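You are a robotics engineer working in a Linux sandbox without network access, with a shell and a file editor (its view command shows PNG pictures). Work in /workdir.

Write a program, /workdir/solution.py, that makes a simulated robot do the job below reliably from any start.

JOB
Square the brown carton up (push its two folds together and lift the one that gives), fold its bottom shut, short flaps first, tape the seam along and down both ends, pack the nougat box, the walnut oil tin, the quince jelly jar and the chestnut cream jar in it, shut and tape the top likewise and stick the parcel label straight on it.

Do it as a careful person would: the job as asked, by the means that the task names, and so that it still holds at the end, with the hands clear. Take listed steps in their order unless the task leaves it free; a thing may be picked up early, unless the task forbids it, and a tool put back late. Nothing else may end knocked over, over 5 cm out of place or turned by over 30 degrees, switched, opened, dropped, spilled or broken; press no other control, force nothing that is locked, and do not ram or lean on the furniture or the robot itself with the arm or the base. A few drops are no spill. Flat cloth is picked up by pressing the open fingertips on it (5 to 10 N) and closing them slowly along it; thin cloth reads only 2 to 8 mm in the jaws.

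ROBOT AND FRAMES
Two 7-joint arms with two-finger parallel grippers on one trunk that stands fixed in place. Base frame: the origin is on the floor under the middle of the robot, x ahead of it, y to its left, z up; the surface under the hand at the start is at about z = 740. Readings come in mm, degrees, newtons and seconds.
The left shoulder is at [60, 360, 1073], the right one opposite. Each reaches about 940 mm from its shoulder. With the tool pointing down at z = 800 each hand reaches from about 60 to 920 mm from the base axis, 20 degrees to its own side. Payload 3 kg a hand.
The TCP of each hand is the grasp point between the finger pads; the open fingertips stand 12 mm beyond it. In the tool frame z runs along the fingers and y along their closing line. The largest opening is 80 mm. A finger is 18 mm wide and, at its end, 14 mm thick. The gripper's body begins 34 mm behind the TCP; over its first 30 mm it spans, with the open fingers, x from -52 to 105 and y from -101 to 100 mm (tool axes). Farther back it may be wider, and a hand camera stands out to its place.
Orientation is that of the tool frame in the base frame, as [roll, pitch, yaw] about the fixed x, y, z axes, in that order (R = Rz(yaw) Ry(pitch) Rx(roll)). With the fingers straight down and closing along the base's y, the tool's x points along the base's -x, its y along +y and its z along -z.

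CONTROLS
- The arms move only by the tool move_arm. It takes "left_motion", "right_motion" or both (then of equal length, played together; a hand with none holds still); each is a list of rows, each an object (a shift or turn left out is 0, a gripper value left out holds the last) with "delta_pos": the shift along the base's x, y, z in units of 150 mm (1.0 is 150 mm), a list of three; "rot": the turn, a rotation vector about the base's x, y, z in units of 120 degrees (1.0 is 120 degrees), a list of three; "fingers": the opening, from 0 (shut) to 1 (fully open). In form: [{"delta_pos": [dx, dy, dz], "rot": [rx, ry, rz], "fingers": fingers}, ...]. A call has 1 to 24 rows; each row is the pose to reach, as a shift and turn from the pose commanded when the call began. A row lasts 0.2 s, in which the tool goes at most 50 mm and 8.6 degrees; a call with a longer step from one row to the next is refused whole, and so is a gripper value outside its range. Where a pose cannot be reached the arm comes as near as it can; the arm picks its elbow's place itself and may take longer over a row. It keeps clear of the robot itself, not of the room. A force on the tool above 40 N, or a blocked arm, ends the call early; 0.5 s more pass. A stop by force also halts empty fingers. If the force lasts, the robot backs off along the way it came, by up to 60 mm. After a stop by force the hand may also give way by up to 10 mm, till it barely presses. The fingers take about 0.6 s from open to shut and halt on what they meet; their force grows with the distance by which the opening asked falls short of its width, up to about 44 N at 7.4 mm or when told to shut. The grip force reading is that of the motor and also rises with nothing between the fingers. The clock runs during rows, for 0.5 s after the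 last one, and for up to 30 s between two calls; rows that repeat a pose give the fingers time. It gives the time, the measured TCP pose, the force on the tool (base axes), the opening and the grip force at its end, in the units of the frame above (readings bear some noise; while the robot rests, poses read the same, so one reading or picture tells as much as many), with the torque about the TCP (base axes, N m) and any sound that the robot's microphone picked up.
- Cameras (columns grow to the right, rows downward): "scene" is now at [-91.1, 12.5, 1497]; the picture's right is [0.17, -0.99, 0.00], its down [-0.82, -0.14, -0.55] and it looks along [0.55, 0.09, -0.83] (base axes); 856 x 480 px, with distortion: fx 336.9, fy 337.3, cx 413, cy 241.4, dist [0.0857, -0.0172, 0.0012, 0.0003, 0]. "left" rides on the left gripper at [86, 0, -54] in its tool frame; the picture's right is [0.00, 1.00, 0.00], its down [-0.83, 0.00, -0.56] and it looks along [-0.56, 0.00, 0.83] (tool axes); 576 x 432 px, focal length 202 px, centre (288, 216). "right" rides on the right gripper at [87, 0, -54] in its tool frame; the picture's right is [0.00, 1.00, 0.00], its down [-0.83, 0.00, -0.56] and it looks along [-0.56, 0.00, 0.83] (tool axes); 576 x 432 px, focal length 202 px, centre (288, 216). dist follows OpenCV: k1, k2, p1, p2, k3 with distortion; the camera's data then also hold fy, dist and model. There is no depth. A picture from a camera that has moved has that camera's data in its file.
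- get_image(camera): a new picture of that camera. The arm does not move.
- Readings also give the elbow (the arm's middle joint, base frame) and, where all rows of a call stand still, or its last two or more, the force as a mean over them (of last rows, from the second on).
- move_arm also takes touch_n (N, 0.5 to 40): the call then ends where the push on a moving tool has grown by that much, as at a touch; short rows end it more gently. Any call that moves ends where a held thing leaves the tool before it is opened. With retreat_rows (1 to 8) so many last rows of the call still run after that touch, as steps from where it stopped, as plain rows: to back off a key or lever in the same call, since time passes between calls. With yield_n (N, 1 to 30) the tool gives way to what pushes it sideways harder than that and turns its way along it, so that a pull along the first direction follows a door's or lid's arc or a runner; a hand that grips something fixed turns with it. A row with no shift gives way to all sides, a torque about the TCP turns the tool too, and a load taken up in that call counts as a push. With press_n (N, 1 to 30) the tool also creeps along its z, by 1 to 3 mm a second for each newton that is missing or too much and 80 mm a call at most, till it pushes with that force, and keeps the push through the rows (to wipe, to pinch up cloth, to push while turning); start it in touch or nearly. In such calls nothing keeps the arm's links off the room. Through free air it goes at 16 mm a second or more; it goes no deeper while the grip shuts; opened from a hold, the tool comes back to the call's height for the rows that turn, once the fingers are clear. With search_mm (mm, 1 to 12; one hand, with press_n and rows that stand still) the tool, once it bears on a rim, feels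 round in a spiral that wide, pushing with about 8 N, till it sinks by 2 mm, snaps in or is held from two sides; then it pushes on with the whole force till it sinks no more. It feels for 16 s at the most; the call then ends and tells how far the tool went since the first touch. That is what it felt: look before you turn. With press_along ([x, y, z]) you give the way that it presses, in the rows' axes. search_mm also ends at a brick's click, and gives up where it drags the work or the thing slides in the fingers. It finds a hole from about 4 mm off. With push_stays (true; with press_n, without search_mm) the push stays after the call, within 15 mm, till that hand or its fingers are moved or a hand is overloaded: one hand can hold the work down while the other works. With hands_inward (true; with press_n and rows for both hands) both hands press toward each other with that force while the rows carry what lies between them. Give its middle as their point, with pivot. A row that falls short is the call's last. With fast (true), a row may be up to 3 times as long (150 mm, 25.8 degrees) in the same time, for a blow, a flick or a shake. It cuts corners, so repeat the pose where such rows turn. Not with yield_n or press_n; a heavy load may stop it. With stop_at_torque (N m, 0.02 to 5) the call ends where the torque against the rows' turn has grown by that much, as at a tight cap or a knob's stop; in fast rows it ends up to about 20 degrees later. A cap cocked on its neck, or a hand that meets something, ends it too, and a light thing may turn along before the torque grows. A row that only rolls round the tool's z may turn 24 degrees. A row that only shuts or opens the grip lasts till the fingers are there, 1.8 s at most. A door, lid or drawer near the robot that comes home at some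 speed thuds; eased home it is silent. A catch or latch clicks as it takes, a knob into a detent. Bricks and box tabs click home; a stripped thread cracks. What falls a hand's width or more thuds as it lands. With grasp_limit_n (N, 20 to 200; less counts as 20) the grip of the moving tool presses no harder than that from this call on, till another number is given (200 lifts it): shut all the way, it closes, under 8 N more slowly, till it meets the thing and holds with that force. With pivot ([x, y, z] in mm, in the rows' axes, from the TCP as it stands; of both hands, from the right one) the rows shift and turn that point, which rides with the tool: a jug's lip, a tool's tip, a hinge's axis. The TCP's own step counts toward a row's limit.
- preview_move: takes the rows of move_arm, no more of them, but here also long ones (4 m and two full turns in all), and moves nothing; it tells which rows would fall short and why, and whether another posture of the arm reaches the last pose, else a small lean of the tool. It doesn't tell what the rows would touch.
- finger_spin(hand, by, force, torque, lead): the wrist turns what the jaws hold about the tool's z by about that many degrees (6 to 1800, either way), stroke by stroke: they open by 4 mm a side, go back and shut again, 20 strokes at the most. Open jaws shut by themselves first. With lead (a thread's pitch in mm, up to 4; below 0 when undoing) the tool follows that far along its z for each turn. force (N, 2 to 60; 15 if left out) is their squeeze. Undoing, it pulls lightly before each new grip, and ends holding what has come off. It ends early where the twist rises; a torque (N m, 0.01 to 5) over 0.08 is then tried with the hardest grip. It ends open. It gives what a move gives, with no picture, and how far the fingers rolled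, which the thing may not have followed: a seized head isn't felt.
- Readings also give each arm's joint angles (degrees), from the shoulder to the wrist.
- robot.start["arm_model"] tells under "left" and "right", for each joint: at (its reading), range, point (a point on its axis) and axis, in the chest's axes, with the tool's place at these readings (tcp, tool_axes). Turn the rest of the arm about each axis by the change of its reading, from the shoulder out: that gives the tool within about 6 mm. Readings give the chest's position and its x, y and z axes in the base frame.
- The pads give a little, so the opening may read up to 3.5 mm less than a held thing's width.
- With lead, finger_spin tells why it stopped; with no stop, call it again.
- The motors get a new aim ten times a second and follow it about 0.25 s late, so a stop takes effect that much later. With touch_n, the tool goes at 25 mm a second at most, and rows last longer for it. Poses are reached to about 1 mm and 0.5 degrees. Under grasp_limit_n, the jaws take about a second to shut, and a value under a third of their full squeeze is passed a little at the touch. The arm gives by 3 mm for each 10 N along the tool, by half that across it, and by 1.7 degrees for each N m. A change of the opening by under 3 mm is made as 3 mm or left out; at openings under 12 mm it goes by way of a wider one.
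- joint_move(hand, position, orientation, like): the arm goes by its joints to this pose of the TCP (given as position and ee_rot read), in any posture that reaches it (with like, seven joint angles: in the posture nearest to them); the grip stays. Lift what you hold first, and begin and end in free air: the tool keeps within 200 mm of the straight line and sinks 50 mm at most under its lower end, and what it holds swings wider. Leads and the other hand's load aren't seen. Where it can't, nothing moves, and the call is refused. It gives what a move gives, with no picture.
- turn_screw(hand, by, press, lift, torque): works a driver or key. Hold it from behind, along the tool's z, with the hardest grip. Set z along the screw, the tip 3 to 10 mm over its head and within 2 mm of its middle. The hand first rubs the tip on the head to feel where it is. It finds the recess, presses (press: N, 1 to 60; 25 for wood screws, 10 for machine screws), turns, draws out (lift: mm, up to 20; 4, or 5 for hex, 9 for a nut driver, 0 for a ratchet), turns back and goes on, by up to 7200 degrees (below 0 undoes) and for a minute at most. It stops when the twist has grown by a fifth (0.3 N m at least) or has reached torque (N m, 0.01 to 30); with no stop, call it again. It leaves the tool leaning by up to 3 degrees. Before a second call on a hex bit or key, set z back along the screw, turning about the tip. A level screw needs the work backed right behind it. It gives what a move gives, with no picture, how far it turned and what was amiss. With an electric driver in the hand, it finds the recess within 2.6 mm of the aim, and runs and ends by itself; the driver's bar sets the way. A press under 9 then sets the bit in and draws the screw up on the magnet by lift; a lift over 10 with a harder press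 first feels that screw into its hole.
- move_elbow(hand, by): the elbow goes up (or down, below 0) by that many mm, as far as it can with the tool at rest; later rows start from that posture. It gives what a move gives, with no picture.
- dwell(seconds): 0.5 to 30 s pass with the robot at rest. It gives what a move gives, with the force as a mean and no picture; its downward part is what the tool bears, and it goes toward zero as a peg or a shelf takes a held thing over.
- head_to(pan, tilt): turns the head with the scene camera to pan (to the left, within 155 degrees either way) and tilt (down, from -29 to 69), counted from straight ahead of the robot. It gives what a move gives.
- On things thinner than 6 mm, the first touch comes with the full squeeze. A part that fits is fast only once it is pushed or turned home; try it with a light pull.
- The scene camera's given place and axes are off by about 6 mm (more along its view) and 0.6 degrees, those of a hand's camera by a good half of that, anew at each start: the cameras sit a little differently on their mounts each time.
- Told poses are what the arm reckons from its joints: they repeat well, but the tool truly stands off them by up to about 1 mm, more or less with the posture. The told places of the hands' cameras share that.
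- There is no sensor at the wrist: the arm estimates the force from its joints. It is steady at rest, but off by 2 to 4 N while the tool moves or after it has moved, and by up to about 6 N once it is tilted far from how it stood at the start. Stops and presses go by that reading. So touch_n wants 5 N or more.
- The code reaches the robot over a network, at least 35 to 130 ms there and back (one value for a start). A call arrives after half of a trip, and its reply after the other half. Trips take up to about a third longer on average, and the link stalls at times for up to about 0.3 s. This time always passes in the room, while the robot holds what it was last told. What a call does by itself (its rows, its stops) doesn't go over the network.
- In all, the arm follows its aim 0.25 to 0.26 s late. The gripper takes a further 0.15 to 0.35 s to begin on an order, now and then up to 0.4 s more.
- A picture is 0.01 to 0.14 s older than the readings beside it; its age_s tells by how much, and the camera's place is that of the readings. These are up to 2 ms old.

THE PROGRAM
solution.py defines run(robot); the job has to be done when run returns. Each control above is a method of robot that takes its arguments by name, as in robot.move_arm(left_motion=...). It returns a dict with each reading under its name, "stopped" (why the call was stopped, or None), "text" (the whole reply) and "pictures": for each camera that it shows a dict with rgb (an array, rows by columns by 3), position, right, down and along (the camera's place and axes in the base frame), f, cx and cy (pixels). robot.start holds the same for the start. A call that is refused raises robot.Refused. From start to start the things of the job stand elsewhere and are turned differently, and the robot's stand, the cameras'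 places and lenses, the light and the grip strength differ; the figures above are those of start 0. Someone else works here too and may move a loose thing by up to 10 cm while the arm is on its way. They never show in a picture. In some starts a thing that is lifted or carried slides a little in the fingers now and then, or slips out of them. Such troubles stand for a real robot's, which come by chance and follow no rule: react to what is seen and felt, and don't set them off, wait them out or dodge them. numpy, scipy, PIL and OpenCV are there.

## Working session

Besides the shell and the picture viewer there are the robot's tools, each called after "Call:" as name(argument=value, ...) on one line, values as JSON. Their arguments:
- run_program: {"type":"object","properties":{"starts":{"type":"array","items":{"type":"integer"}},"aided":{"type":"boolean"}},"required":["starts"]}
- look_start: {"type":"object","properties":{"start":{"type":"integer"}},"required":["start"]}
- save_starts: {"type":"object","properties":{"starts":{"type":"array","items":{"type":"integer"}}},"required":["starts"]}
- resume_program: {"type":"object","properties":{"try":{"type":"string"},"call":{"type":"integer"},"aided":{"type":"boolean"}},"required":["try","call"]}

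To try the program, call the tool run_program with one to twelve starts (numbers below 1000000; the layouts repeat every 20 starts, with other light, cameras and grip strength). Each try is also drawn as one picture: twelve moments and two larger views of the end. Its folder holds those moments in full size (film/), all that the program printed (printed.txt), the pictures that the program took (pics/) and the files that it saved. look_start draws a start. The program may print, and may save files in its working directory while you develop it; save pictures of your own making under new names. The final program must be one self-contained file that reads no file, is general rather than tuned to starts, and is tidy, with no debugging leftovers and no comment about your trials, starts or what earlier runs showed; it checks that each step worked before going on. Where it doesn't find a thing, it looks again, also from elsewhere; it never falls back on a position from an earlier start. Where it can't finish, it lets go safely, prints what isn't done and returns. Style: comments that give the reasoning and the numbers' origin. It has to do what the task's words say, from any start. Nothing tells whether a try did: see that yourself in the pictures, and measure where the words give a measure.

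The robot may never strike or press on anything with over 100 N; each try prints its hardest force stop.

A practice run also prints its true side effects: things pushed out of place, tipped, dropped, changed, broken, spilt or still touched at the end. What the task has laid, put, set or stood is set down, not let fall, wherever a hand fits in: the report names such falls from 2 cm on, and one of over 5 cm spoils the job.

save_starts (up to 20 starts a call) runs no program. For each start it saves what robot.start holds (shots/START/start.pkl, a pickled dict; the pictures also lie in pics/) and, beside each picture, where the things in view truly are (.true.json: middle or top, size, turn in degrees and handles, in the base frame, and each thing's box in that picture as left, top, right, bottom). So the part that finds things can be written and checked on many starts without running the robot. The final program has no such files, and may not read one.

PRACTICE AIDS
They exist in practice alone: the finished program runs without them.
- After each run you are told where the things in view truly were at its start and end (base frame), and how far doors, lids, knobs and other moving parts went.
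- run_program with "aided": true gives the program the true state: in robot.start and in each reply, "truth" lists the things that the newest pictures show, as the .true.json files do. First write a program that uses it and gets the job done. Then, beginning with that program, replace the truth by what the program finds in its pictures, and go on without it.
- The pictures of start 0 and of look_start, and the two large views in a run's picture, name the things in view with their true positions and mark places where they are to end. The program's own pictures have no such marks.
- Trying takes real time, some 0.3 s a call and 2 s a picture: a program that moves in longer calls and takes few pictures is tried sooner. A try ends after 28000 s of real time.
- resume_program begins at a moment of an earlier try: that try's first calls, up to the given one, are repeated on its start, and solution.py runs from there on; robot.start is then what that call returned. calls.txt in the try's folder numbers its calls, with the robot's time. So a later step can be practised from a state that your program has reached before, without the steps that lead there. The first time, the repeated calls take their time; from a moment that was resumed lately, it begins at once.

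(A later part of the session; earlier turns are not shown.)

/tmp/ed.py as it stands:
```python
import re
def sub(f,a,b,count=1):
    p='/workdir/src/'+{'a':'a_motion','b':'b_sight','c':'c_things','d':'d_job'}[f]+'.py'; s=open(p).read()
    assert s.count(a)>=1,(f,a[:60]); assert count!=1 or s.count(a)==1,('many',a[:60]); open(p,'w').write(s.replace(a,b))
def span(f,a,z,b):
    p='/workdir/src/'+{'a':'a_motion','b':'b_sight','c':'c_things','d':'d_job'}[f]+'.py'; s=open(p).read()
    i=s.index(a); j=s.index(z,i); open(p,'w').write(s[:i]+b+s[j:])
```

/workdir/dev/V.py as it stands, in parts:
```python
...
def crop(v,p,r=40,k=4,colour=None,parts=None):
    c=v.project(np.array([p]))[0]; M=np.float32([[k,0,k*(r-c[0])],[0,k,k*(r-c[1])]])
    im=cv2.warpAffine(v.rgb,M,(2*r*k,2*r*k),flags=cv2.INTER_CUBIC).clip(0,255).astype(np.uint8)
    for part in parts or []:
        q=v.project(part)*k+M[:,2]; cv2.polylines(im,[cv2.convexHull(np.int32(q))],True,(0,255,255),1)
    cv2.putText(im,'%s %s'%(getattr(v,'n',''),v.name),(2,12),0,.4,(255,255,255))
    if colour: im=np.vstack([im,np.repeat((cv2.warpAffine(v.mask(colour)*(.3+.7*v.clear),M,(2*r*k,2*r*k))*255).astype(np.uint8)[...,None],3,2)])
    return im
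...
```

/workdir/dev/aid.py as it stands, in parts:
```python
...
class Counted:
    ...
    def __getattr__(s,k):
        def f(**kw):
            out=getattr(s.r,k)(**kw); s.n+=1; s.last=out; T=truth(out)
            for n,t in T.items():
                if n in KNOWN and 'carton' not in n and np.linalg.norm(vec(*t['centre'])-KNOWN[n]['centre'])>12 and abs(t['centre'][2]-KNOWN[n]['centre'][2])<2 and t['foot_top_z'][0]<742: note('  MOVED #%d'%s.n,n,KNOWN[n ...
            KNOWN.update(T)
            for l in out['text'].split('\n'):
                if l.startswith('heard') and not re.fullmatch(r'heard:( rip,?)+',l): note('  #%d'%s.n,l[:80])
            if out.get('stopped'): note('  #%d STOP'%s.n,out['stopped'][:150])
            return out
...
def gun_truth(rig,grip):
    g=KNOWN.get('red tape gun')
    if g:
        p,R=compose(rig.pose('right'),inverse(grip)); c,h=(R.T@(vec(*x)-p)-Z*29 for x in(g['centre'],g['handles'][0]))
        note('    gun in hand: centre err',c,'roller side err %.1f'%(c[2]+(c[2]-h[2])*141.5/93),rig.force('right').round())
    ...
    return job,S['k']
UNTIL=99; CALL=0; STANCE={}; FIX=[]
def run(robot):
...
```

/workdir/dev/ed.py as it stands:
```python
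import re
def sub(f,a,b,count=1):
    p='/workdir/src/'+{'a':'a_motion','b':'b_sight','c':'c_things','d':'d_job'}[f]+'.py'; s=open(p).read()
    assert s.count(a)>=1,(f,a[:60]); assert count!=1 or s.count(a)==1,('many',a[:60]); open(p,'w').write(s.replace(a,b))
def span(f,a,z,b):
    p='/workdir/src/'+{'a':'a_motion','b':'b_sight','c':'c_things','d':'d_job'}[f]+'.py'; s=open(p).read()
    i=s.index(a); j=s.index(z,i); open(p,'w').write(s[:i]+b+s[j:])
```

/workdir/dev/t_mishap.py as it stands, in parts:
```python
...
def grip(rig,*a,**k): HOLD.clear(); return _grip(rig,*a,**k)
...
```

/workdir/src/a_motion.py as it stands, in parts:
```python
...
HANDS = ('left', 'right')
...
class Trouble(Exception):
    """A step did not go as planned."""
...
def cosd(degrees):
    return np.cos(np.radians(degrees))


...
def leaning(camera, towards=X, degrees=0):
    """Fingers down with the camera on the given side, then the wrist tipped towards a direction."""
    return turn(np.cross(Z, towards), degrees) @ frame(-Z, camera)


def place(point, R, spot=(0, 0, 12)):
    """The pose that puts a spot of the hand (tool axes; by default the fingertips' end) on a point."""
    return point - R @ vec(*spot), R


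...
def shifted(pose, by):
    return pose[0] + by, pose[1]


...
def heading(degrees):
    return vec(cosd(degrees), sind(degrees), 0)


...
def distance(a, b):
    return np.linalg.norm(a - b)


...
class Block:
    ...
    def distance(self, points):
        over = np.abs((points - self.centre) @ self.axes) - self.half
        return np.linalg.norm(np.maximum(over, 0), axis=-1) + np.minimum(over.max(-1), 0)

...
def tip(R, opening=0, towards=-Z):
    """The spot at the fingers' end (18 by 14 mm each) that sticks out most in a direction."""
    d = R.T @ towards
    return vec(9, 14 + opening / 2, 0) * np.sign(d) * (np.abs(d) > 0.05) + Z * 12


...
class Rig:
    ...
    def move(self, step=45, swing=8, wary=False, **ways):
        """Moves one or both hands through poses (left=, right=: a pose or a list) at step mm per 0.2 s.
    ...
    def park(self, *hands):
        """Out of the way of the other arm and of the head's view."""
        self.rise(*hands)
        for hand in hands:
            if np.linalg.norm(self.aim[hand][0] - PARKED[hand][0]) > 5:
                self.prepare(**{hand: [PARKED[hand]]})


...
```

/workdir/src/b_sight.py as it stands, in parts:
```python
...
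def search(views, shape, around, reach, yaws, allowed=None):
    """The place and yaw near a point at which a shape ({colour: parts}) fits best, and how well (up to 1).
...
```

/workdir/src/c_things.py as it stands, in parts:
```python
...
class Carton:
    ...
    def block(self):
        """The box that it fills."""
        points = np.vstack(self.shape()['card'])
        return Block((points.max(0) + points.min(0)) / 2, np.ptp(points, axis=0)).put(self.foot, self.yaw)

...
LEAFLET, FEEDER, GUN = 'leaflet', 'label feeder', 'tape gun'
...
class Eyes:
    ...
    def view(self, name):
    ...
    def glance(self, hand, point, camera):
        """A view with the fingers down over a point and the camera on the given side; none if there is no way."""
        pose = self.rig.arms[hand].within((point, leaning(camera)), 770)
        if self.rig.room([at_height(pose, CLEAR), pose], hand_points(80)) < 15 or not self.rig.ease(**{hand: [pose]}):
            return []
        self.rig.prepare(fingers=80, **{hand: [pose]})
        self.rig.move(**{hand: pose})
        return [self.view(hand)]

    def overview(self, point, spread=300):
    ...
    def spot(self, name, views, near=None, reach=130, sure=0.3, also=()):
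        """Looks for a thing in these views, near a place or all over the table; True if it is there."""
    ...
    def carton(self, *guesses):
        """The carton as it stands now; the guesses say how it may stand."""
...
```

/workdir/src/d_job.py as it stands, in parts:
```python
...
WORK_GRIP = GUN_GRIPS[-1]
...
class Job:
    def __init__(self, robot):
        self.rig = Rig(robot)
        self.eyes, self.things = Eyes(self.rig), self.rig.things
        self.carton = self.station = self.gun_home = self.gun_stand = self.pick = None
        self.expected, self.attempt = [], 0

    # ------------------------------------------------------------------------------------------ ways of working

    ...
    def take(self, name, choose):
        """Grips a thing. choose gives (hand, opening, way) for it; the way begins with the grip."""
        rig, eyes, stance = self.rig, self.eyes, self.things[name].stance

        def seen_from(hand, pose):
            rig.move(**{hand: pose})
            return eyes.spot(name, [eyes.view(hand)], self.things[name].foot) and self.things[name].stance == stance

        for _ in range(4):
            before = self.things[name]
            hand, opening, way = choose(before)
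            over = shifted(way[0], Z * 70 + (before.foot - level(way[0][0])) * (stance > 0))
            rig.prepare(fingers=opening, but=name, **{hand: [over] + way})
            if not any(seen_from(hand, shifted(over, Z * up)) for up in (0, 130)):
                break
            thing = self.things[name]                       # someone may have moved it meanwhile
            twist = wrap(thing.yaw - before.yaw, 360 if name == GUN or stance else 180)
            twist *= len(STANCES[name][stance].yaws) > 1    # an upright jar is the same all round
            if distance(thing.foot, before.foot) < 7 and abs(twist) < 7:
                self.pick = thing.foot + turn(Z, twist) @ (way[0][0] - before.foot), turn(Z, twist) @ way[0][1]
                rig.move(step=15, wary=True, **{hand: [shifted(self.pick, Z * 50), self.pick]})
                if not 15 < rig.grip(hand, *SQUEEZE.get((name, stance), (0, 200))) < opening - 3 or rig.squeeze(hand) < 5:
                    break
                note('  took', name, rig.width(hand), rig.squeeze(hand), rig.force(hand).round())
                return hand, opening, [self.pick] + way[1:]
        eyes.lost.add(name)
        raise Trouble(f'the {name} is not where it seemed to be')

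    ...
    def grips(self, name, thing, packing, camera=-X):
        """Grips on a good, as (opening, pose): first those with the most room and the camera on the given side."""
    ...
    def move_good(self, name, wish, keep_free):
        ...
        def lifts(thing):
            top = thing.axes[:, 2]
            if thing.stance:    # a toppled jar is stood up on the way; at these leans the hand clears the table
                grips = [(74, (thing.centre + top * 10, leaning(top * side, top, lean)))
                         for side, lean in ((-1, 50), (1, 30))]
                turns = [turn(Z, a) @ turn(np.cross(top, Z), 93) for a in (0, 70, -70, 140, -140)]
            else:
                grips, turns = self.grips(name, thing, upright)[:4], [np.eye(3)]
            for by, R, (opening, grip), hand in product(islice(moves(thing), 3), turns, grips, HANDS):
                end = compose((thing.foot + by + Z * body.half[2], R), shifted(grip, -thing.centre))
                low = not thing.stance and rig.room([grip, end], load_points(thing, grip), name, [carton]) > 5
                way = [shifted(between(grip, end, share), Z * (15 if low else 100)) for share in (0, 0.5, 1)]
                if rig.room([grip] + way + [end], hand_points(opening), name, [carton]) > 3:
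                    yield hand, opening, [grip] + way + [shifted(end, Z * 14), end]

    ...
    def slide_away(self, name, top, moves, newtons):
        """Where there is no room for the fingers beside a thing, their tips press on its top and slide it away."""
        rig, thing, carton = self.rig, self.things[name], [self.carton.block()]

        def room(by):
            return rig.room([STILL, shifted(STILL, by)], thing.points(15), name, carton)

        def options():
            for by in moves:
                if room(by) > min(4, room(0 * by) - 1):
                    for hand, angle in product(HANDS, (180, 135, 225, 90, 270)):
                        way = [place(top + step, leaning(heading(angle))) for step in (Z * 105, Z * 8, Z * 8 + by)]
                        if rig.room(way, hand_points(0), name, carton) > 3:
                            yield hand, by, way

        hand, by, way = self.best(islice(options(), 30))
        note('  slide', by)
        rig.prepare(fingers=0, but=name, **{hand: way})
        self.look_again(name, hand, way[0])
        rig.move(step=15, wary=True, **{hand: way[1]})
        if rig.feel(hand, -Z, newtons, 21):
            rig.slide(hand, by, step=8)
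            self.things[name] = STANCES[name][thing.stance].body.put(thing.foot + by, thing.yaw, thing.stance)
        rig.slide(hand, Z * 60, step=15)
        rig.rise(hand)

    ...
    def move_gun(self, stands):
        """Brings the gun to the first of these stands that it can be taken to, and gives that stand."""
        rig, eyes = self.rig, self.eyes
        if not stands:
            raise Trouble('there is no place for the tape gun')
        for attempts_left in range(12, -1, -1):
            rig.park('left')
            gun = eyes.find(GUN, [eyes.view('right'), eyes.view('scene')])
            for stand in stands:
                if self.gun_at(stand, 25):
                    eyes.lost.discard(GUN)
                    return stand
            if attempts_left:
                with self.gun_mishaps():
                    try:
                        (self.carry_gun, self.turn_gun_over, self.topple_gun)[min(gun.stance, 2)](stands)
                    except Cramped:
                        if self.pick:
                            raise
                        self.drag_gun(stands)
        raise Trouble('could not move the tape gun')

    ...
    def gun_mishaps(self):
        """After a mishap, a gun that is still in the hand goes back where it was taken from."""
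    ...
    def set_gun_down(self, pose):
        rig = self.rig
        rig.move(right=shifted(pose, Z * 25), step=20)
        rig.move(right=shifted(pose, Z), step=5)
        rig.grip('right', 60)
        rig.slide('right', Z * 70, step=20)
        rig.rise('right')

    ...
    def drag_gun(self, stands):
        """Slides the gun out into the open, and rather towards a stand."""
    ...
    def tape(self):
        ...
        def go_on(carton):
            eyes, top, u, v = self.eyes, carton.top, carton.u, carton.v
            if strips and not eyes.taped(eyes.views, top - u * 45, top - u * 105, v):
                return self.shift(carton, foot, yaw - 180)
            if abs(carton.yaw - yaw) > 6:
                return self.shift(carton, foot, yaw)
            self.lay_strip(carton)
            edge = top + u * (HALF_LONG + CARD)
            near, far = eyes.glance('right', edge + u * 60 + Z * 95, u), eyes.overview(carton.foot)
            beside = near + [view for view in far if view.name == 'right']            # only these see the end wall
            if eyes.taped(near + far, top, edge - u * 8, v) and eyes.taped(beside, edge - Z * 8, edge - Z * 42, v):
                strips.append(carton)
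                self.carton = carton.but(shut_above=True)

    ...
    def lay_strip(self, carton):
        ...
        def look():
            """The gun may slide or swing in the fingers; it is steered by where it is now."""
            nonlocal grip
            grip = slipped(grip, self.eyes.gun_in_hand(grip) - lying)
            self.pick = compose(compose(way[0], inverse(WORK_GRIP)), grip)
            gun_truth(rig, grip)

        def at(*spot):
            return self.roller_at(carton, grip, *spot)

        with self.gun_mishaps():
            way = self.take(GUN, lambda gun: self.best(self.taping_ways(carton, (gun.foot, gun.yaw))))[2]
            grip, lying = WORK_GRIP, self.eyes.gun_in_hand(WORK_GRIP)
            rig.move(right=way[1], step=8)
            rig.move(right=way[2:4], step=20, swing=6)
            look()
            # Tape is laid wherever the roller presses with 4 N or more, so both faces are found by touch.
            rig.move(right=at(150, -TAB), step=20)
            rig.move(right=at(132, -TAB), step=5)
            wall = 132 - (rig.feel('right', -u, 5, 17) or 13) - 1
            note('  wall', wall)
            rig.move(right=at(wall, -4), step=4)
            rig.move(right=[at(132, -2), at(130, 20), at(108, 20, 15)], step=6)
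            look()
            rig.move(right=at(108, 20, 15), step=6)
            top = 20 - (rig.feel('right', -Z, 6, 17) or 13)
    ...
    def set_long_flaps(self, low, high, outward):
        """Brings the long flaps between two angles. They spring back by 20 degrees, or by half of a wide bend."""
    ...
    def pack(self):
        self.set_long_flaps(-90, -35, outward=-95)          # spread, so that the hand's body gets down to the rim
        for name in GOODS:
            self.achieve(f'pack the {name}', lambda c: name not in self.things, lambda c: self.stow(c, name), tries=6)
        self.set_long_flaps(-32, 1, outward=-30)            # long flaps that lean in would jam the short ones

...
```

```bash
cd /workdir; sed -n "695,722p" runs/107_start76/log.txt | grep -v "check " | cut -c1-170; echo; sed -n "28,50p" runs/107_start75/log.txt | grep -v "check " | cut -c1-170; echo;  sed -n "308,322p" runs/107_start72/log.txt | grep -v "check " | cut -c1-170
```

```text
  spot tape gun [ 435.5 -749.1 -167.6] 0.72 0.71 ERR [-0.5 -0.1] -0.6
  took tape gun 22.1 23.5 [-3. -2.  0.]
  hub [0.7 3.8 2.4] 0.48
  hub [ -0.6   0.7 -29.4] 0.33
    gun in hand: centre err [  4.4   0.7 -12.9] roller side err 18.0 [-3.  1. -3.]
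  MOVED #944 red tape gun [626.0, -398.0, 883.0] [617.0, -382.0, 883.0]
  wall 118
  hub [2.4 0.7 1.9] 0.31
    gun in hand: centre err [  7.2   1.  -15.1] roller side err 18.7 [ 0.  0. -2.]
  top 11.0
  hub [3.6 1.5 1.7] 0.19
    gun in hand: centre err [  9.9   2.2 -16.9] roller side err 18.8 [ 3.  0. -2.]
  #975 STOP stopped in row 4 (right hand): the force on the tool passed its limit at 50 N (the readings are from after the stop); the commanded pose is now the me
TROUBLE gun stopped in row 4 (right hand): the force on the tool passed its limit at 50 N (the readings are from after the stop); the commanded pose is now the measured o
  #977 STOP stopped in row 4 (right hand): the force on the tool passed its limit at 49 N (the readings are from after the stop); the commanded pose is now the me
  plan left (34, False, array([-31., -31.,   0., 140.,   0.,  71., -31.]))
  plan right (34, True, array([-16., -26., -19., 135.,  -9.,  70., -30.]))
  plan right (34, True, array([  19.,   -9.,  -14.,  120.,   -2.,   69., -113.]))
  plan right (34, True, array([ -9., -34.,  -7., 143.,  -4.,  72., -14.]))
  plan left (34, False, array([ 28., -24.,   4., 135.,   2.,  69.,  31.]))
    tape right [-19. -12.   5.  23.] 1.0
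    tape scene [-7. -5. -3.  2.] 1.0
    tape left [-38.   2.  13.  58.] 1.0
    tape right [-4. -0.  0. 10.] 1.0
  plan right (34, True, array([ -8., -34.,  -7., 143.,  -4.,  72., -13.]))
  plan left (34, True, array([ 28., -24.,   5., 135.,   2.,  69.,  31.]))
  carton [ 484.1 -169.8  -60.8   90.2   90.    90.    90.    90. ] 0.69 0.68 ERR [1.1 0.5] -0.8 0.4 [0. 0. 0. 0.]

  spot quince jelly jar [450.5   1.    0.5] 0.74 0.66 ERR [ 0.5 -0. ] 0
  spot chestnut cream jar [445.5 168.9   0. ] 0.8 0.88 ERR [ 0.5 -2.1] 0
station [ 490. -200.  740.] table [ 710. -240.  740.]
  plan left (34, False, array([-31., -31.,   0., 140.,   0.,  71., -31.]))
  aside nougat box
  best 0 0
  best 1 22
  slide [  0. 220.   0.]
  plan left (22, False, array([ 38.,   2.,  -5., 108.,   0.,  71.,  33.]))
  spot nougat box [536.8  50.5  81.1] 0.87 1.0 ERR [-1.2 -0.5] 0.1
  #71 STOP stopped in row 1 (left hand): the force on the tool passed its limit at 40 N (the readings are from after the stop); the commanded pose is now the mea
  plan left (34, False, array([-31., -31.,   0., 140.,   0.,  71., -31.]))
  plan left (34, False, array([ 10., -24.,   5., 135.,   2.,  69.,  13.]))
  plan right (34, False, array([ 26., -18.,   1., 129.,   0.,  69.,  27.]))
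  spot nougat box [537.2  49.8  80.6] 0.84 1.0 ERR [-0.8 -1.2] -0.4
  plan left (34, False, array([-31., -31.,   0., 140.,   0.,  71., -31.]))
  plan right (34, False, array([-42., -25.,   4., 135.,   2.,  69., -40.]))
  aside quince jelly jar
  best 1 24
  plan left (24, False, array([ 42.,  -5.,   0., 116.,   0.,  69.,  43.]))
  spot quince jelly jar [448.9  -0.2   0. ] 0.83 0.7 ERR [-1.1 -1.2] 0
  took quince jelly jar 42.9 42.1 [-1.  1.  0.]
  #94 heard: thud

    gun in hand: centre err [ 1.3  0.4 -1.9] roller side err 2.0 [-1. -5. -5.]
  top 9.5
  #441 heard: snap
  hub [1.3 4.  2.7] 0.61
    gun in hand: centre err [ 1.   1.8 -1.5] roller side err 3.6 [-0. -6. -6.]
DROP tape gun lay_strip 114 #446 [ 556. -336. 1156.] 0.0
TROUBLE gun the held thing left the tool (practice)
  plan left (34, False, array([-31., -31.,   0., 140.,   0.,  71., -31.]))
  plan right (34, True, array([-55., -25.,  15., 135.,   7.,  70., -44.]))
  plan right (34, False, array([  -1.,  -11.,    4.,  122.,    1.,   69., -118.]))
  #454 heard: snap
  #454 STOP stopped in row 3 (right hand): the force on the tool passed its limit at 52 N (the readings are from after the stop); the commanded pose is now the me
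TROUBLE tape the seam stopped in row 3 (right hand): the force on the tool passed its limit at 52 N (the readings are from after the stop); the commanded pose is now the 
  #455 heard: thud
  plan right (34, True, array([-33., -25.,  -4., 135.,  -2.,  69., -37.]))
```

```bash
cd /workdir; python3 - <<'E'
import re,glob
for f in sorted(glob.glob('/workdir/runs/*/log.txt')):
    r=f.split('/')[-2]
    if int(r[:3])<95: continue
    s=[]; big=False
    for l in open(f):
        m=re.match(r'  took tape gun (\S+) (\S+)',l)
        if m: s.append('|%.0f'%float(m[2]))
        m=re.match(r'  hub \[([^\]]*)\] (\S+)',l)
        if m:
            n=list(map(float,m[1].split())); s.append('%.0f'%n[2]); big|=abs(n[2])>7
        m=re.search(r'roller side err (\S+)',l)
        if m and abs(float(m[1]))>6: s.append('(e%.0f)'%float(m[1])); big=True
    if big: print(r,' '.join(s)[:200])
E
sed -n 60,75p runs/107_start75/calls.txt; ls runs/107_start75/pics | sort -n | sed -n '50,75p' | grep png | tr '\n' ' '; ls runs/107_start76/film
```

```text
095_start32 |23 |23 2 1 (e16) |23 2 1 (e-7)
099_start32 |23 2 1 (e18)
101_start39 |31 |31 1 1 1 -2 |31 2 2 2 -1 (e7) |31 2 -0 3 -0 (e9) |31 1 -0 2 -2 |31
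101_start50 |35 |35 2 2 2 -0 |35 2 0 3 -1 |35 2 0 3 -1 (e6) |35 2 0 2 -1 |35
107_start71 |43 |43 |42 |43 2 1 2 -0 (e6) |43 2 1 1 -1
107_start72 |25 |25 3 1 2 2 (e6) |25 3 1 2 3 |20 |20 |25 |24 3 0 2 3 |25 3 2 2 1 |25 3 3 2 1 |20 |20 |25
107_start75 |42 |42 4 2 (e6) 2 (e10) 1 (e12) |42 4 2 (e-23) 4 (e-24) 1 (e-19) |42 3 |42 |42 2 |42 |42 2 1 2 1 |43 2 2 3 0 |42 |43
107_start76 |23 |23 |22 |23 |23 3 1 2 0 |23 3 2 3 -0 |24 2 -29 (e18) 2 (e19) 2 (e19) |23 3 2 |23 |23 3 1 3 -0 (e8) |23 3 2 2 1 |23 3 1 2 -0 (e7) |23
60 116.9 s joint_move
61 118.5 s move_arm
62 120.3 s move_arm
63 121.4 s dwell
64 121.5 s get_image
65 126.1 s move_arm
66 127.0 s move_arm
67 127.8 s move_arm
68 128.6 s move_arm
69 129.4 s move_arm
70 131.0 s move_arm
71 132.0 s move_arm
72 133.2 s move_arm
73 134.7 s move_arm
74 137.2 s move_arm
75 139.9 s joint_move
158_scene.png 160_left.png 162_right.png 165_right.png 167_scene.png 172_right.png 186_right.png 188_scene.png 208_scene.png 210_left.png 212_right.png 230_scene.png 232_left.png 00_0s.png
01_170s.png
02_605s.png
03_936s.png
04_1308s.png
05_1680s.png
06_1955s.png
07_2249s.png
08_2378s.png
09_2457s.png
10_2743s.png
11_2793s.png
```

```bash
cd /workdir; grep -n "hub \|gun in hand\|took tape\|^ACT tape" runs/107_start75/log.txt | sed -n '1,28p' | cut -c1-120
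```

```text
78:  took tape gun 22.0 41.8 [ 2.  1. -0.]
196:ACT tape the seam go_on #317
221:ACT tape the seam go_on #339
228:  took tape gun 22.0 41.9 [1. 1. 0.]
229:  hub [1.2 5.1 3.6] 0.4
230:  hub [2.5 3.  2.2] 0.57
231:    gun in hand: centre err [122.2 239.1 135.7] roller side err 6.4 [ 2.  1. -4.]
233:  hub [0.8 3.4 2.5] 0.51
234:    gun in hand: centre err [219.2 312.7 138.9] roller side err 9.9 [ 1. -2. -5.]
237:  hub [1.5 1.9 1.4] 0.8
238:    gun in hand: centre err [199.6 456.  141. ] roller side err 11.8 [ 3. -2. -4.]
260:ACT tape the seam go_on #415
288:ACT tape the seam go_on #435
316:ACT tape the seam go_on #455
344:ACT tape the seam go_on #475
354:  took tape gun 22.0 41.9 [1. 0. 2.]
355:  hub [1.3 4.4 3.8] 0.42
356:  hub [2.6 2.4 2.4] 0.5
357:    gun in hand: centre err [124.6 239.1 106.2] roller side err -22.9 [ 2. -2. -2.]
359:  hub [1.  4.4 4.1] 0.57
360:    gun in hand: centre err [219.6 315.1 104.6] roller side err -23.6 [ 1. -2. -4.]
363:  hub [1.5 1.3 1.4] 0.69
364:    gun in hand: centre err [202.  456.8 110.2] roller side err -18.9 [ 4. -3. -4.]
679:ACT tape the seam go_on #901
699:ACT tape the seam go_on #923
706:  took tape gun 22.0 42.1 [-3.  2.  6.]
707:  hub [1.4 4.2 2.6] 0.55
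760:  took tape gun 22.0 41.5 [1. 1. 1.]
```

```bash
cd /workdir; cat > /tmp/e.py <<'E'
exec(open('/workdir/dev/ed.py').read())
# gentler set-down
sub('d','''        rig.move(right=shifted(pose, Z * 25), step=20)
        rig.move(right=shifted(pose, Z), step=5)
        rig.grip('right', 60)
''','''        rig.move(right=shifted(pose, Z * 30), step=20)
        with suppress(Trouble):                             # if it has sagged in the fingers, it touches down early
            rig.move(right=shifted(pose, Z), step=5, wary=True)
        rig.grip('right', 60)
''')
sub('d','''            gun_truth(rig, grip)

''','''            gun_truth(rig, grip)

''')
sub('d','''            look()
            # Tape is laid wherever''','''            look()
            if grip[1][:, 2] @ WORK_GRIP[1][:, 2] < cosd(12):
                raise Trouble('the tape gun has swung too far in the fingers')
            # Tape is laid wherever''')
sub('d','''            self.lay_strip(carton)
            edge =''','''            self.lay_strip(carton)
            if GUN in eyes.lost:                            # it may lie where the hand goes next
                self.move_gun([self.gun_stand])
            edge =''')
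# a budget for the gun
sub('d','''        for attempts_left in range(12, -1, -1):
            rig.park('left')
''','''        for _ in self.gun_tries:
            rig.park('left')
''')
sub('d','''            if attempts_left:
                with self.gun_mishaps():
                    try:
                        (self.carry_gun, self.turn_gun_over, self.topple_gun)[min(gun.stance, 2)](stands)
                    except Cramped:
                        if self.pick:
                            raise
                        self.drag_gun(stands)
''','''            with self.gun_mishaps():
                try:
                    (self.carry_gun, self.turn_gun_over, self.topple_gun)[min(gun.stance, 2)](stands)
                except Cramped:
                    if self.pick:
                        raise
                    self.drag_gun(stands)
''')
sub('d','''        self.expected, self.attempt = [], 0
''','''        self.expected, self.attempt = [], 0
        self.gun_tries = iter(range(45))                    # for the whole job, so that a gun that is gone ends it
''')
# looks before a grip
sub('d','''for up in (0, 130)):''','''for up in ((130, 60) if stance else (0, 130))):''')
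sub('d','''            if distance(thing.foot, before.foot) < 7 and abs(twist) < 7:''','''            if max(distance(thing.foot, before.foot), abs(twist)) < (15 if stance else 7):''')
sub('d','''        self.rig.move(**{hand: pose})
        self.eyes.spot(name, [self.eyes.view(hand)], before.foot)
        if distance(self.things[name].foot, before.foot) > 12 or''','''        self.rig.move(**{hand: pose})
        self.eyes.spot(name, [self.eyes.view(hand)], before.foot)
        if distance(self.things[name].foot, before.foot) > 12 or''')
sub('d','''tries=6)
        self.set_long_flaps(-32''','''tries=9)
        self.set_long_flaps(-32''')
E
python3 /tmp/e.py; python3 - <<'E'
from PIL import Image
im=Image.open('/workdir/runs/107_start76/film.png'); print(im.size); w,h=im.size
im.crop((0,int(h*.6),w,h)).save('/workdir/v/a.png')
E
```

```text
(1280, 1000)
```

View /workdir/v/a.png

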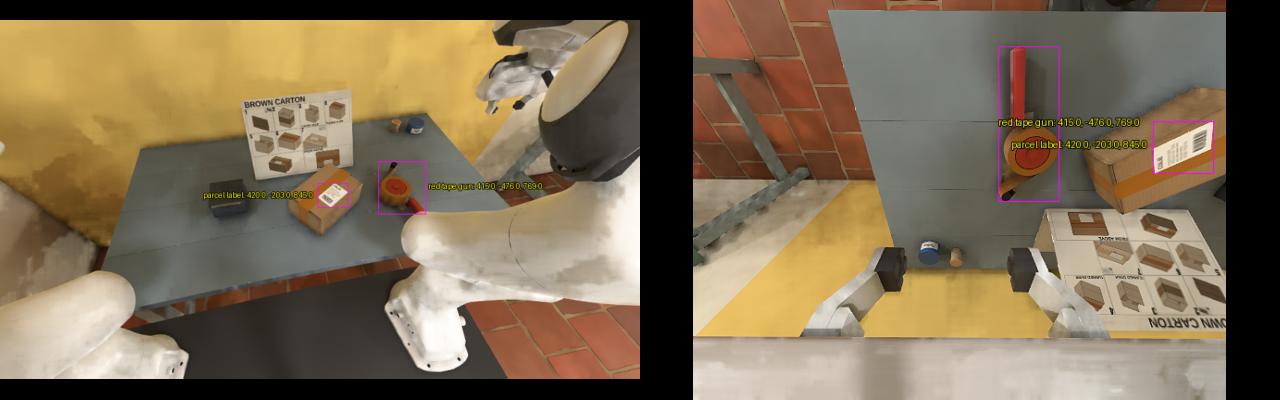

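```bash
cd /workdir; cat > /tmp/e.py <<'E'
exec(open('/workdir/dev/ed.py').read())
sub('d','''                    for hand, angle in product(HANDS, (180, 135, 225, 90, 270)):
                        way = [place(top + step, leaning(heading(angle))) for step in (Z * 105, Z * 8, Z * 8 + by)]
''','''                    for R, hand in product(holds, HANDS):
                        way = [place(top + step, R, tip(R)) for step in (Z * 150, Z * 8, Z * 8 + by)]
''')
sub('d','''        rig, thing, carton = self.rig, self.things[name], [self.carton.block()]

        def room(by):''','''        rig, thing, carton = self.rig, self.things[name], [self.carton.block()]
        holds = [leaning(heading(angle)) for angle in (180, 135, 225, 90, 270)]
        holds += [leaning(out, out, 30) for out in (self.carton.u, -self.carton.u, -self.carton.v)]  # off a wall

        def room(by):''')
sub('d','''                grips, turns = self.grips(name, thing, upright)[:4], [np.eye(3)]
''','''                grips = self.grips(name, thing, upright)[:4] or self.grips(name, thing, upright._replace(lean=-25))
                turns = [np.eye(3)]
''')
E
python3 /tmp/e.py; sed -i 's/out=getattr(s.r,k)(\*\*kw); s.n+=1;/assert s.n<CAP,"call cap"; out=getattr(s.r,k)(**kw); s.n+=1;/; s/^UNTIL=99;/CAP=2300; UNTIL=99;/' dev/aid.py; cat dev/rs; grep -n "^==\|^DROP\|^ACT pack" runs/107_start71/log.txt | cut -c1-100; grep -n "^==\|^DROP" runs/107_start73/log.txt | cut -c1-100
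```

```text
#!/usr/bin/env python3
# rs [TRYDIR STEP] [until=K] : builds the development solution.py, optionally resuming from a checkpoint
import sys,glob,pickle,base64,os
os.chdir('/workdir')
s=''.join(open(f).read() for f in sorted(glob.glob('src/[a-d]_*.py'))+['dev/aid.py'])
a=[x for x in sys.argv[1:] if '=' not in x]
for x in sys.argv[1:]:
    if '=' in x: s+='\n%s=%s\n'%(x.split("=")[0].upper(),x.split("=",1)[1])
if a:
    d=sorted(glob.glob('runs/%s*'%a[0]))[0]; raw=open(f'{d}/ck_{a[1]}.pkl','rb').read()
    s+='\nRESUME=%r\n'%base64.b64encode(raw); print(os.path.basename(d),'call',pickle.loads(raw)['n'])
open('solution.py','w').write(s); compile(s,'solution.py','exec')
1:== 0 find everything and make room #0 0s
37:DROP tape gun carry_gun 17 #74 [ 512. -686.  802.] 0.0
51:DROP tape gun carry_gun 34 #94 [ 504. -760.  802.] 0.0
69:== 1 square the carton up #120 227s
138:== 2 fold the bottom #212 415s
175:== 3 tape the bottom #275 533s
363:== 4 turn the carton over #512 978s
433:== 5 pack the goods #568 1095s
453:ACT pack the nougat box <lambda> #607
465:DROP nougat box carry 26 #620 [ 518. -201. 1000.] 40.5
479:ACT pack the nougat box <lambda> #632
495:DROP walnut oil tin carry 4 #645 [348.  48. 810.] 15.0
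509:ACT pack the nougat box <lambda> #657
537:ACT pack the nougat box <lambda> #681
565:ACT pack the nougat box <lambda> #705
593:ACT pack the nougat box <lambda> #729
1:== 0 find everything and make room #0 0s
61:== 1 square the carton up #133 238s
130:== 2 fold the bottom #225 417s
167:== 3 tape the bottom #289 536s
281:DROP tape gun lay_strip 132 #443 [ 593. -542.  942.] 0.0
```

```bash
cd /workdir; dev/rs 107_start71 5 call=632 until=6 "fix=[NOUGAT]"
```

```text
107_start71 call 568
```

Call:
resume_program(try="107_start71", call=632, aided=true)

```text
start 71: the program ran to its end; ended at 1825 s after 275 calls; force stops 3, the hardest at 53 N; side effects: pc nougat was dropped, not set down; nougat box was let fall 23 cm into its place; picture: runs/108_start71/film.png
truly, at the start (base frame, mm): brown carton middle [425.0, -163.0, 742.0], turned -66.0 degrees; nougat box middle [551.0, 262.0, 757.0], turned 19.0 degrees; brown carton inside top [384.0, -181.0, 818.0], turned -66.0 degrees; walnut oil tin middle [328.0, 67.0, 773.0], turned 89.0 degrees; quince jelly jar middle [387.0, 186.0, 771.0], turned -7.0 degrees; chestnut cream jar middle [310.0, 165.0, 771.0], turned -106.0 degrees; parcel label middle [538.0, 72.0, 815.0], turned -84.0 degrees; label feeder middle [576.0, 76.0, 777.0], turned -84.0 degrees; leaflet middle [791.0, -169.0, 873.0], turned -87.0 degrees; brown carton back top flap middle [567.0, -263.0, 751.0], turned to 0.0 degrees (shut 90.0, open 0.0); brown carton front top flap middle [505.0, -126.0, 742.0], turned to 0.0 degrees (shut 90.0, open 0.0); brown carton back wall middle [486.0, -299.0, 751.0], turned to 178.0 degrees (shut 90.0, open 0.0); brown carton left top flap middle [487.0, -96.0, 748.0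], turned to 0.0 degrees (shut 90.0, open 0.0); brown carton left wall middle [410.0, -131.0, 748.0], turned to 2.0 degrees (shut 90.0, open 0.0); brown carton back bottom flap middle [405.0, -336.0, 751.0], turned to 0.0 degrees (shut 90.0, open 0.0); brown carton front bottom flap middle [344.0, -199.0, 742.0], turned to 0.0 degrees (shut 90.0, open 0.0)
truly, at the end (base frame, mm): brown carton middle [513.0, -340.0, 792.0], turned 86.0 degrees; nougat box middle [498.0, -206.0, 757.0], turned 4.0 degrees; brown carton inside top [590.0, -345.0, 748.0], turned 86.0 degrees; walnut oil tin middle [364.0, -44.0, 773.0], turned 91.0 degrees; quince jelly jar middle [387.0, 186.0, 771.0], turned -7.0 degrees; chestnut cream jar middle [310.0, 165.0, 771.0], turned -106.0 degrees; parcel label middle [538.0, 72.0, 815.0], turned -84.0 degrees; brown carton left top flap middle [583.0, -456.0, 877.0], turned to 0.0 degrees (shut 90.0, open 0.0); brown carton right top flap middle [597.0, -232.0, 877.0], turned to -2.3 degrees (shut 90.0, open 0.0); label feeder middle [576.0, 76.0, 777.0], turned -84.0 degrees; brown carton left wall middle [583.0, -456.0, 792.0], turned to 89.9 degrees (shut 90.0, open 0.0); brown carton front top flap middle [486.0, -338.0, 870.0], turned to -46.0 degrees (shut 90.0, open 0.0); brown carton right wall middle [597.0, -233.0, 792.0], turned to 89.9 degrees (shut 90.0, open 0.0); red tape gun middle [449.0, -807.0, 769.0], turned 177.0 degrees; leaflet middle [791.0, -169.0, 873.0], turned -87.0 degrees; brown carton back top flap middle [695.0, -352.0, 869.0], turned to -47.3 degrees (shut 90.0, open 0.0)
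truly, parts that move: brown carton back top flap turns from 90 (shut) to 0 (open) degrees: 0 at the start, -95.7 to 3 on the way, -47.3 at the end; brown carton front top flap turns from 90 (shut) to 0 (open) degrees: 0 at the start, -93 to 8.8 on the way, -46 at the end; brown carton back wall turns from 90 (shut) to 0 (open) degrees: 178 at the start, 47.2 to 178 on the way, 90.1 at the end; brown carton left top flap turns from 90 (shut) to 0 (open) degrees: 0 at the start, 0 to 0 on the way, 0 at the end; brown carton left wall turns from 90 (shut) to 0 (open) degrees: 2 at the start, 2 to 132.8 on the way, 89.9 at the end; brown carton back bottom flap turns from 90 (shut) to 0 (open) degrees: 0 at the start, -3.2 to 90.3 on the way, 90 at the end; brown carton front bottom flap turns from 90 (shut) to 0 (open) degrees: 0 at the start, -1.5 to 90.1 on the way, 90 at the end; brown carton left bottom flap turns from 90 (shut) to 0 (open) degrees: 0 at the start, 0 to 109.4 on the way, 89.7 at the end
```

```bash
cd /workdir; grep -v "^  plan\|check \|  carton \[" runs/108_start71/log.txt | cut -c1-150 | head -70; python3 - <<'E'
from PIL import Image
im=Image.open('/workdir/runs/108_start71/film.png'); w,h=im.size
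im.crop((0,int(h*.6),w,h)).save('/workdir/v/a.png')
E
```

```text
  MOVED #569 nougat box [551.0, 262.0, 757.0] [498.0, -207.0, 757.0]
== 5 pack the goods #641 11s
ACT bend the long flaps bend #641
  best 1 17
    bent #662 (89.9, [516.0, -342.0, 792.0], 87.0, 90) f90 r90 b90 l90 / f8 r-15 b-96 l0 L [-3.  2. 18.] R [ 1.  1. 10.]
    bent #666 (89.9, [514.0, -341.0, 792.0], 86.0, 90) f90 r90 b90 l90 / f-93 r-16 b-47 l0 L [-2.  2. 18.] R [-4.  2.  6.]
     #680 (89.9, [513.0, -340.0, 792.0], 86.0, 90) f90 r90 b90 l90 / f-46 r-2 b-47 l0 L [-2.  2.  0.] R [ 1. -1.  0.]
ACT pack the nougat box <lambda> #680
  spot nougat box [ 497.9 -206.3    4.7] 0.56 0.64 ERR [-0.1 -0.3] 0.7
  spot walnut oil tin [301.7  64.2 273.7] 0.66 0.45 ERR [-26.3  -2.8] 4.7
  spot quince jelly jar [387.6 185.1  -0.7] 0.71 0.71 ERR [ 0.6 -0.9] 0
  spot chestnut cream jar [310.8 164.3  -0. ] 0.87 1.0 ERR [ 0.8 -0.7] 0
  best 0 0
  aside nougat box
  best 0 0
  best 0 0
  aside walnut oil tin
  best 1 17
  spot walnut oil tin [326.7  66.8  90.6] 0.6 0.61 ERR [-1.3 -0.2] 1.6
  best 1 20
  spot walnut oil tin [326.9  68.6  88.5] 0.64 0.73 ERR [-1.1  1.6] -0.5
  took walnut oil tin 35.7 43.2 [0. 0. 3.]
  carried walnut oil tin [-2.  2.  0.] [740.0, 808.0]
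     #709 (89.9, [513.0, -340.0, 792.0], 86.0, 90) f90 r90 b90 l90 / f-46 r-2 b-47 l0 L [-2.  2.  2.] R [1. 2. 0.]
ACT pack the nougat box <lambda> #709
  spot nougat box [ 497.3 -205.8    4.7] 0.57 0.67 ERR [-0.7  0.2] 0.7
  spot walnut oil tin [296.6  41.1 272.8] 0.65 0.49 ERR [-25.4  -0.9] 1.8
  spot quince jelly jar [387.  186.2  -0.4] 0.71 0.7 ERR [0.  0.2] 0
  spot chestnut cream jar [310.8 164.4  -0.2] 0.86 1.0 ERR [ 0.8 -0.6] 0
  best 0 0
  aside nougat box
  best 0 0
  best 0 0
  aside walnut oil tin
  best 1 20
  spot walnut oil tin [321.4  41.7  92.4] 0.64 0.54 ERR [-0.6 -0.3] 1.4
  best 1 20
  spot walnut oil tin [321.4  41.3  90.9] 0.62 0.71 ERR [-0.6 -0.7] -0.1
  took walnut oil tin 35.7 42.9 [1. 2. 2.]
  carried walnut oil tin [0. 2. 2.] [740.0, 807.0]
     #738 (89.9, [513.0, -340.0, 792.0], 86.0, 90) f90 r90 b90 l90 / f-46 r-2 b-47 l0 L [-1.  3.  4.] R [ 1.  1. -1.]
ACT pack the nougat box <lambda> #738
  spot nougat box [ 497.5 -206.3    4.6] 0.56 0.65 ERR [-0.5 -0.3] 0.6
  spot walnut oil tin [320.2  22.2  89.6] 0.66 0.85 ERR [3.2 0.2] -2.4
  spot quince jelly jar [387.5 185.4  -0.1] 0.71 0.72 ERR [ 0.5 -0.6] 0
  spot chestnut cream jar [310.7 164.3  -0.1] 0.87 1.0 ERR [ 0.7 -0.7] 0
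  best 0 0
  aside nougat box
  best 0 0
  best 0 0
  aside walnut oil tin
  best 2 20
  spot walnut oil tin [316.6  23.8  92.8] 0.68 0.78 ERR [-0.4  1.8] 0.8
  took walnut oil tin 35.7 43.0 [-0. -1.  2.]
  carried walnut oil tin [ 1. -1.  1.] [740.0, 807.0]
     #762 (89.9, [513.0, -340.0, 792.0], 86.0, 90) f90 r90 b90 l90 / f-46 r-2 b-47 l0 L [-1.  1.  1.] R [1. 0. 0.]
ACT pack the nougat box <lambda> #762
  spot nougat box [ 497.2 -206.3    4.6] 0.56 0.61 ERR [-0.8 -0.3] 0.6
  spot walnut oil tin [323.9  41.3  87.8] 0.65 0.81 ERR [3.9 0.3] -1.2
  spot quince jelly jar [387.6 185.1  -0.4] 0.71 0.72 ERR [ 0.6 -0.9] 0
  spot chestnut cream jar [310.9 164.4  -0.1] 0.86 1.0 ERR [ 0.9 -0.6] 0
  best 0 0
  aside nougat box
  best 0 0
  best 0 0
  aside walnut oil tin
  best 2 20
  spot walnut oil tin [320.4  42.3  88.7] 0.67 0.7 ERR [0.4 1.3] -0.3
  took walnut oil tin 35.7 43.2 [0. 0. 0.]
  carried walnut oil tin [-0. -0. -2.] [740.0, 807.0]
```

View /workdir/v/a.png

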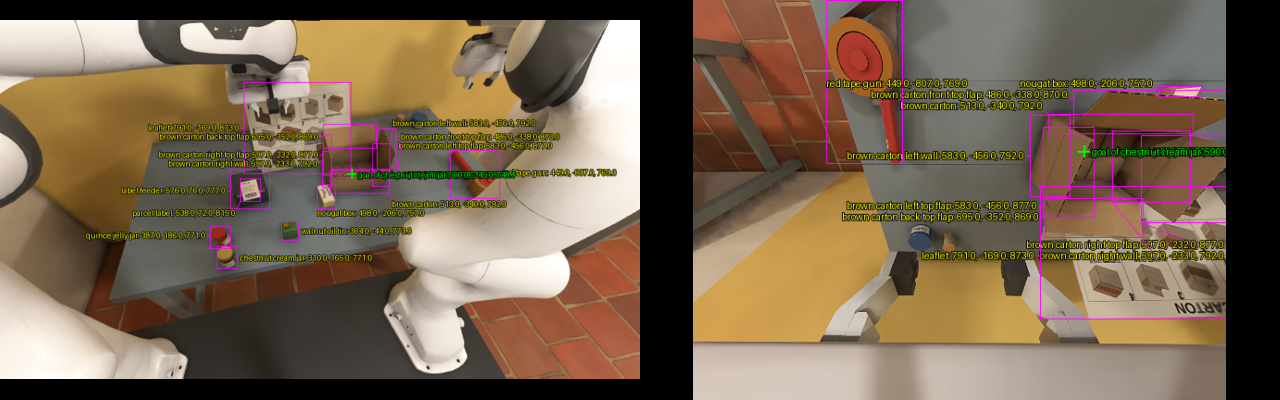

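```bash
cd /workdir; cat dev/dd; cat dev/dry.py 2>/dev/null | head -90; grep -c . runs/108_start71/log.txt; grep STOP runs/108_start71/log.txt | cut -c1-150
```

```text
#!/bin/bash
cd /workdir; dev/rs; export OMP_NUM_THREADS=1; a=(); b=(); i=0; for s in "$@"; do if ((i++%2)); then b+=($s); else a+=($s); fi; done
(python3 dev/dry.py ${a[@]} > /tmp/d1 2>&1 & python3 dev/dry.py ${b[@]} > /tmp/d2 2>&1; wait); cat /tmp/d1 /tmp/d2 | grep -v "^  " | sed "s, table;,;,; s,  *, ,g; s, | HITS {},,; s,\. , ,g" | cut -c1-420
"""kinematics-only stand-in for the robot: dry.py starts..."""
import sys,pickle,os,inspect,time
os.makedirs('/tmp/dry/%d'%os.getpid(),exist_ok=True); os.chdir('/tmp/dry/%d'%os.getpid())
exec(open('/workdir/solution.py').read())
LAY=pickle.load(open('/workdir/dev/layouts.pkl','rb')); OUT=[]; S={}
def caller():
    return next((f.function for f in inspect.stack(0) if (f.function in Job.__dict__ or f.function in('bend','go_on')) and f.function not in('take','best','carry','gun_mishaps')),'?')
def note(*a):
    if a[0]=='  plan':
        if len(a)<3 or a[2][0]<3: OUT.append('%s:%s %s'%(caller()+str(next(f.lineno for f in inspect.stack(0) if f.function==caller())),a[1][0],a[2][0] if len(a)>2 else 'NONE'))
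    elif a[0]=='  stroke' and os.environ.get('WHY'): OUT.append(str(a[1:]))
    elif a[0]=='  best' and a[2]<5: OUT.append('%s:best%d=%d'%(caller(),a[1],a[2]))
    elif a[0]=='  best' and caller() in('go_on','lay_label','tape','lay_strip'): OUT.append('%s %d:%d'%(caller()[:4],a[1],a[2]))
    elif a[0] in('  option','station','tape at','  aside','  slide','TROUBLE','GAVE UP','TROUBLE gun') or 'Trace' in str(a[0]) or 'Error' in str(a[0]): OUT.append(' '.join(str(x[:2].round()) if isinstance(x,np.ndarray) else str(x) for x in a[:3]))
print=lambda *a:None
def meet(s):
    S=[]
    for h in HANDS:
        P,ax,tool=(x[0] for x in s.arm[h].forward(s.q[h]))
        S.append(([(P[4]+ax[4]*8+ax[5]*6,122),(P[6]-tool[:,2]*16,69)],[(P[7]+tool@vec(23,k*132,-33),-11) for k in(-1,1)]+[(P[7]+tool@vec(90,0,-38),8)]))
    (W1,H1),(W2,H2)=S
    return min(distance(a[0],b[0])-a[1]-b[1] for A,B in((W1,W2),(W1,H2),(H1,W2)) for a in A for b in B)
class Dry:
    class Refused(Exception): pass
    def __init__(s,n):
        s.start=pickle.load(open(f'/workdir/shots/{n}/start.pkl','rb'))
        s.arm={h:Arm(s.start,h,{}) for h in HANDS}; s.q={h:np.radians([s.start[h+'_joint angles']]) for h in HANDS}
        s.cmd={h:(np.array(s.start[h+'_position']),Rotation.from_euler('xyz',s.start[h+'_ee_rot'],degrees=True).as_matrix()) for h in HANDS}
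        s.w={h:80 for h in HANDS}; s.hits={}; s.log=[]; s.swings=0
    def rep(s,text=''):
        r=dict(s.start,text=text,stopped=None)
        for h in HANDS:
            r[h+'_position']=list(s.cmd[h][0]); r[h+'_ee_rot']=list(Rotation.from_matrix(s.cmd[h][1]).as_euler('xyz',degrees=True)); r[h+'_joint angles']=list(np.degrees(s.q[h][0])); r[h+'_gripper_width']=s.w[h]; r[h+'_grasp_force']=20
        return r
    def move_arm(s,**kw):
        t=''
        first=dict(s.cmd)
        for i in range(24):
            for h,row in [(h,kw[h+'_motion'][i]) for h in HANDS if i<len(kw.get(h+'_motion',[]))]:
                p0,R0=first[h]
                s.cmd[h]=(p0+150*np.array(row.get('delta_pos',[0,0,0])),Rotation.from_rotvec(120*np.array(row.get('rot',[0,0,0.])),degrees=True).as_matrix()@R0)
                s.q[h],miss=s.arm[h].solve(s.q[h],s.cmd[h],4)
                if miss[0]>2: t='%s out of reach in %s %s'%(h,[(f.function,f.lineno) for f in inspect.stack(0)[3:6]],np.degrees(s.q[h][0]).round())
                if os.environ.get('TRACE') and caller() in os.environ['TRACE'].split(','): s.log.append('%s %s %s %s %.0f'%(caller(),h[0],s.cmd[h][0].round(),np.degrees(s.q[h][0]).round(),miss[0]))
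                if miss[0]>2 and s.log: sys.stdout.write('\n'.join(s.log[-int(os.environ.get('N',60))::3])+'\n'); os._exit(sys.stdout.flush() or 0)
                g=round(meet(s)); k=caller() if g<25 else 0
                if 0: s.hits['ARMS '+k]=min(s.hits.get('ARMS '+k,99),g)
                if 'fingers' in row:
                    s.w[h]=80*row['fingers'] or 22*any(f.function=='take' for f in inspect.stack(0))
                if s.cmd[h][0][2]<1100:
                    P=hand_points(s.w[h])@s.cmd[h][1].T+s.cmd[h][0]
                    if os.environ.get('EXT') and 'job' in S and S['job'].station is not None:
                        Q=(P-S['job'].station)[P[:,2]<825]
                        if len(Q): E=S.setdefault('ext',{}).setdefault(caller(),[999,-999,999,-999]); E[:]=min(E[0],Q[:,0].min()),max(E[1],Q[:,0].max()),min(E[2],Q[:,1].min()),max(E[3],Q[:,1].max())
                    for n,b in S['things'].items():
                        d=b.distance(P).min()
                        if d<2 and not(caller() in('stow','move_good','carry_gun','set_gun_down','lay_strip','draw_label','lay_label') and b.distance(s.cmd[h][0][None])[0]<80):
                            k=caller()+'/'+n[:4]; s.hits[k]=min(s.hits.get(k,9),round(d))
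        return s.rep(t)
    def joint_move(s,hand,position,orientation,like):
        if s.w[hand]==22: OUT.append('loaded swing in '+caller())
        s.cmd[hand]=(np.array(position),Rotation.from_euler('xyz',orientation,degrees=True).as_matrix()); s.q[hand]=np.radians([like]); return s.rep()
    def __getattr__(s,k): return lambda **kw:s.rep()
def survey(e):
    L=S['L']; e.table=Block((0,0,0),(720,1400,2000)).put(L['table'],0); S['things']=e.things
    L.setdefault(LEAFLET,(L['table']+X*140,-90))
    for n in KINDS: e.things[n]=KINDS[n].body.put(*L[n])
    e.things['oddments']=Block((250,-535,60),(110,170,120)).put(L['table'],0); e.rig.park(*HANDS); return Carton(*L['flat'],lying=True,skew=2)
def carton(e,*g):
    e.overview(g[0].foot); return g[0]
Eyes.survey=survey; Eyes.carton=carton; Eyes.view=lambda e,n:namedtuple("V","name")(n); Eyes.spot=lambda *a,**k:True; Eyes.find=lambda e,n,v:e.things[n]; Eyes.gun_in_hand=lambda e,g:np.zeros(3)
Eyes.taped=lambda e,views,*a:S['tape'][-1] if views is e.views else len(views)>0 or OUT.append('no glance at tab')
def wrapm(name,after):
    f=getattr(Job,name)
    def g(job,*a): r=f(job,*a); after(job,*a); return r
    g.__name__=name; setattr(Job,name,g)
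wrapm('lay_strip',lambda j,c:S['tape'].update({1:1}))
wrapm('shift',lambda j,c,f,y:y<-180 and j.expected[0].yaw>c.yaw and S['tape'].update({1:S['tape'][-1],-1:S['tape'][1]}))
wrapm('tape',lambda j:S['tape'].update({1:0,-1:0}))
wrapm('lay_label',lambda j,*a:S.update(label=1)); wrapm('draw_label',lambda j,*a:S.update(drawn=1))
def _cg(j,stands):
    f=compose(j.rig.last_low,inverse(j.pick)); g=j.things[GUN]; p,R=compose(f,(g.foot,turn(Z,g.yaw))); j.things[GUN]=KINDS[GUN].body.put(p,bearing(R[:,0])); OUT.append('gun %s %.0f'%(p[:2].round(),j.things[GUN].yaw))
wrapm('carry_gun',_cg); wrapm('set_gun_down',lambda j,p:setattr(j.rig,'last_low',p))
def why(rig,hand,rows,others):
    arm=rig.arms[hand]; q=arm.postures(rows[0],rig.joints(hand))
    if not len(q): return 'unreachable start %s'%rows[0][0]
    j,r,trail=arm.follow(q,rows,others); ease=np.minimum(j,r); k=ease.argmax(); T=trail[k]; prev=np.vstack([q[k],T[:-1]])
    terms={}
    for i,(p,o) in enumerate(zip(rows,others)):
        x=T[i:i+1]; m=np.degrees(np.minimum(x-arm.limits[:,0],arm.limits[:,1]-x))[0]; m[3]=min(m[3]+8,(np.degrees(x[0,3])-33)/2)
290
```

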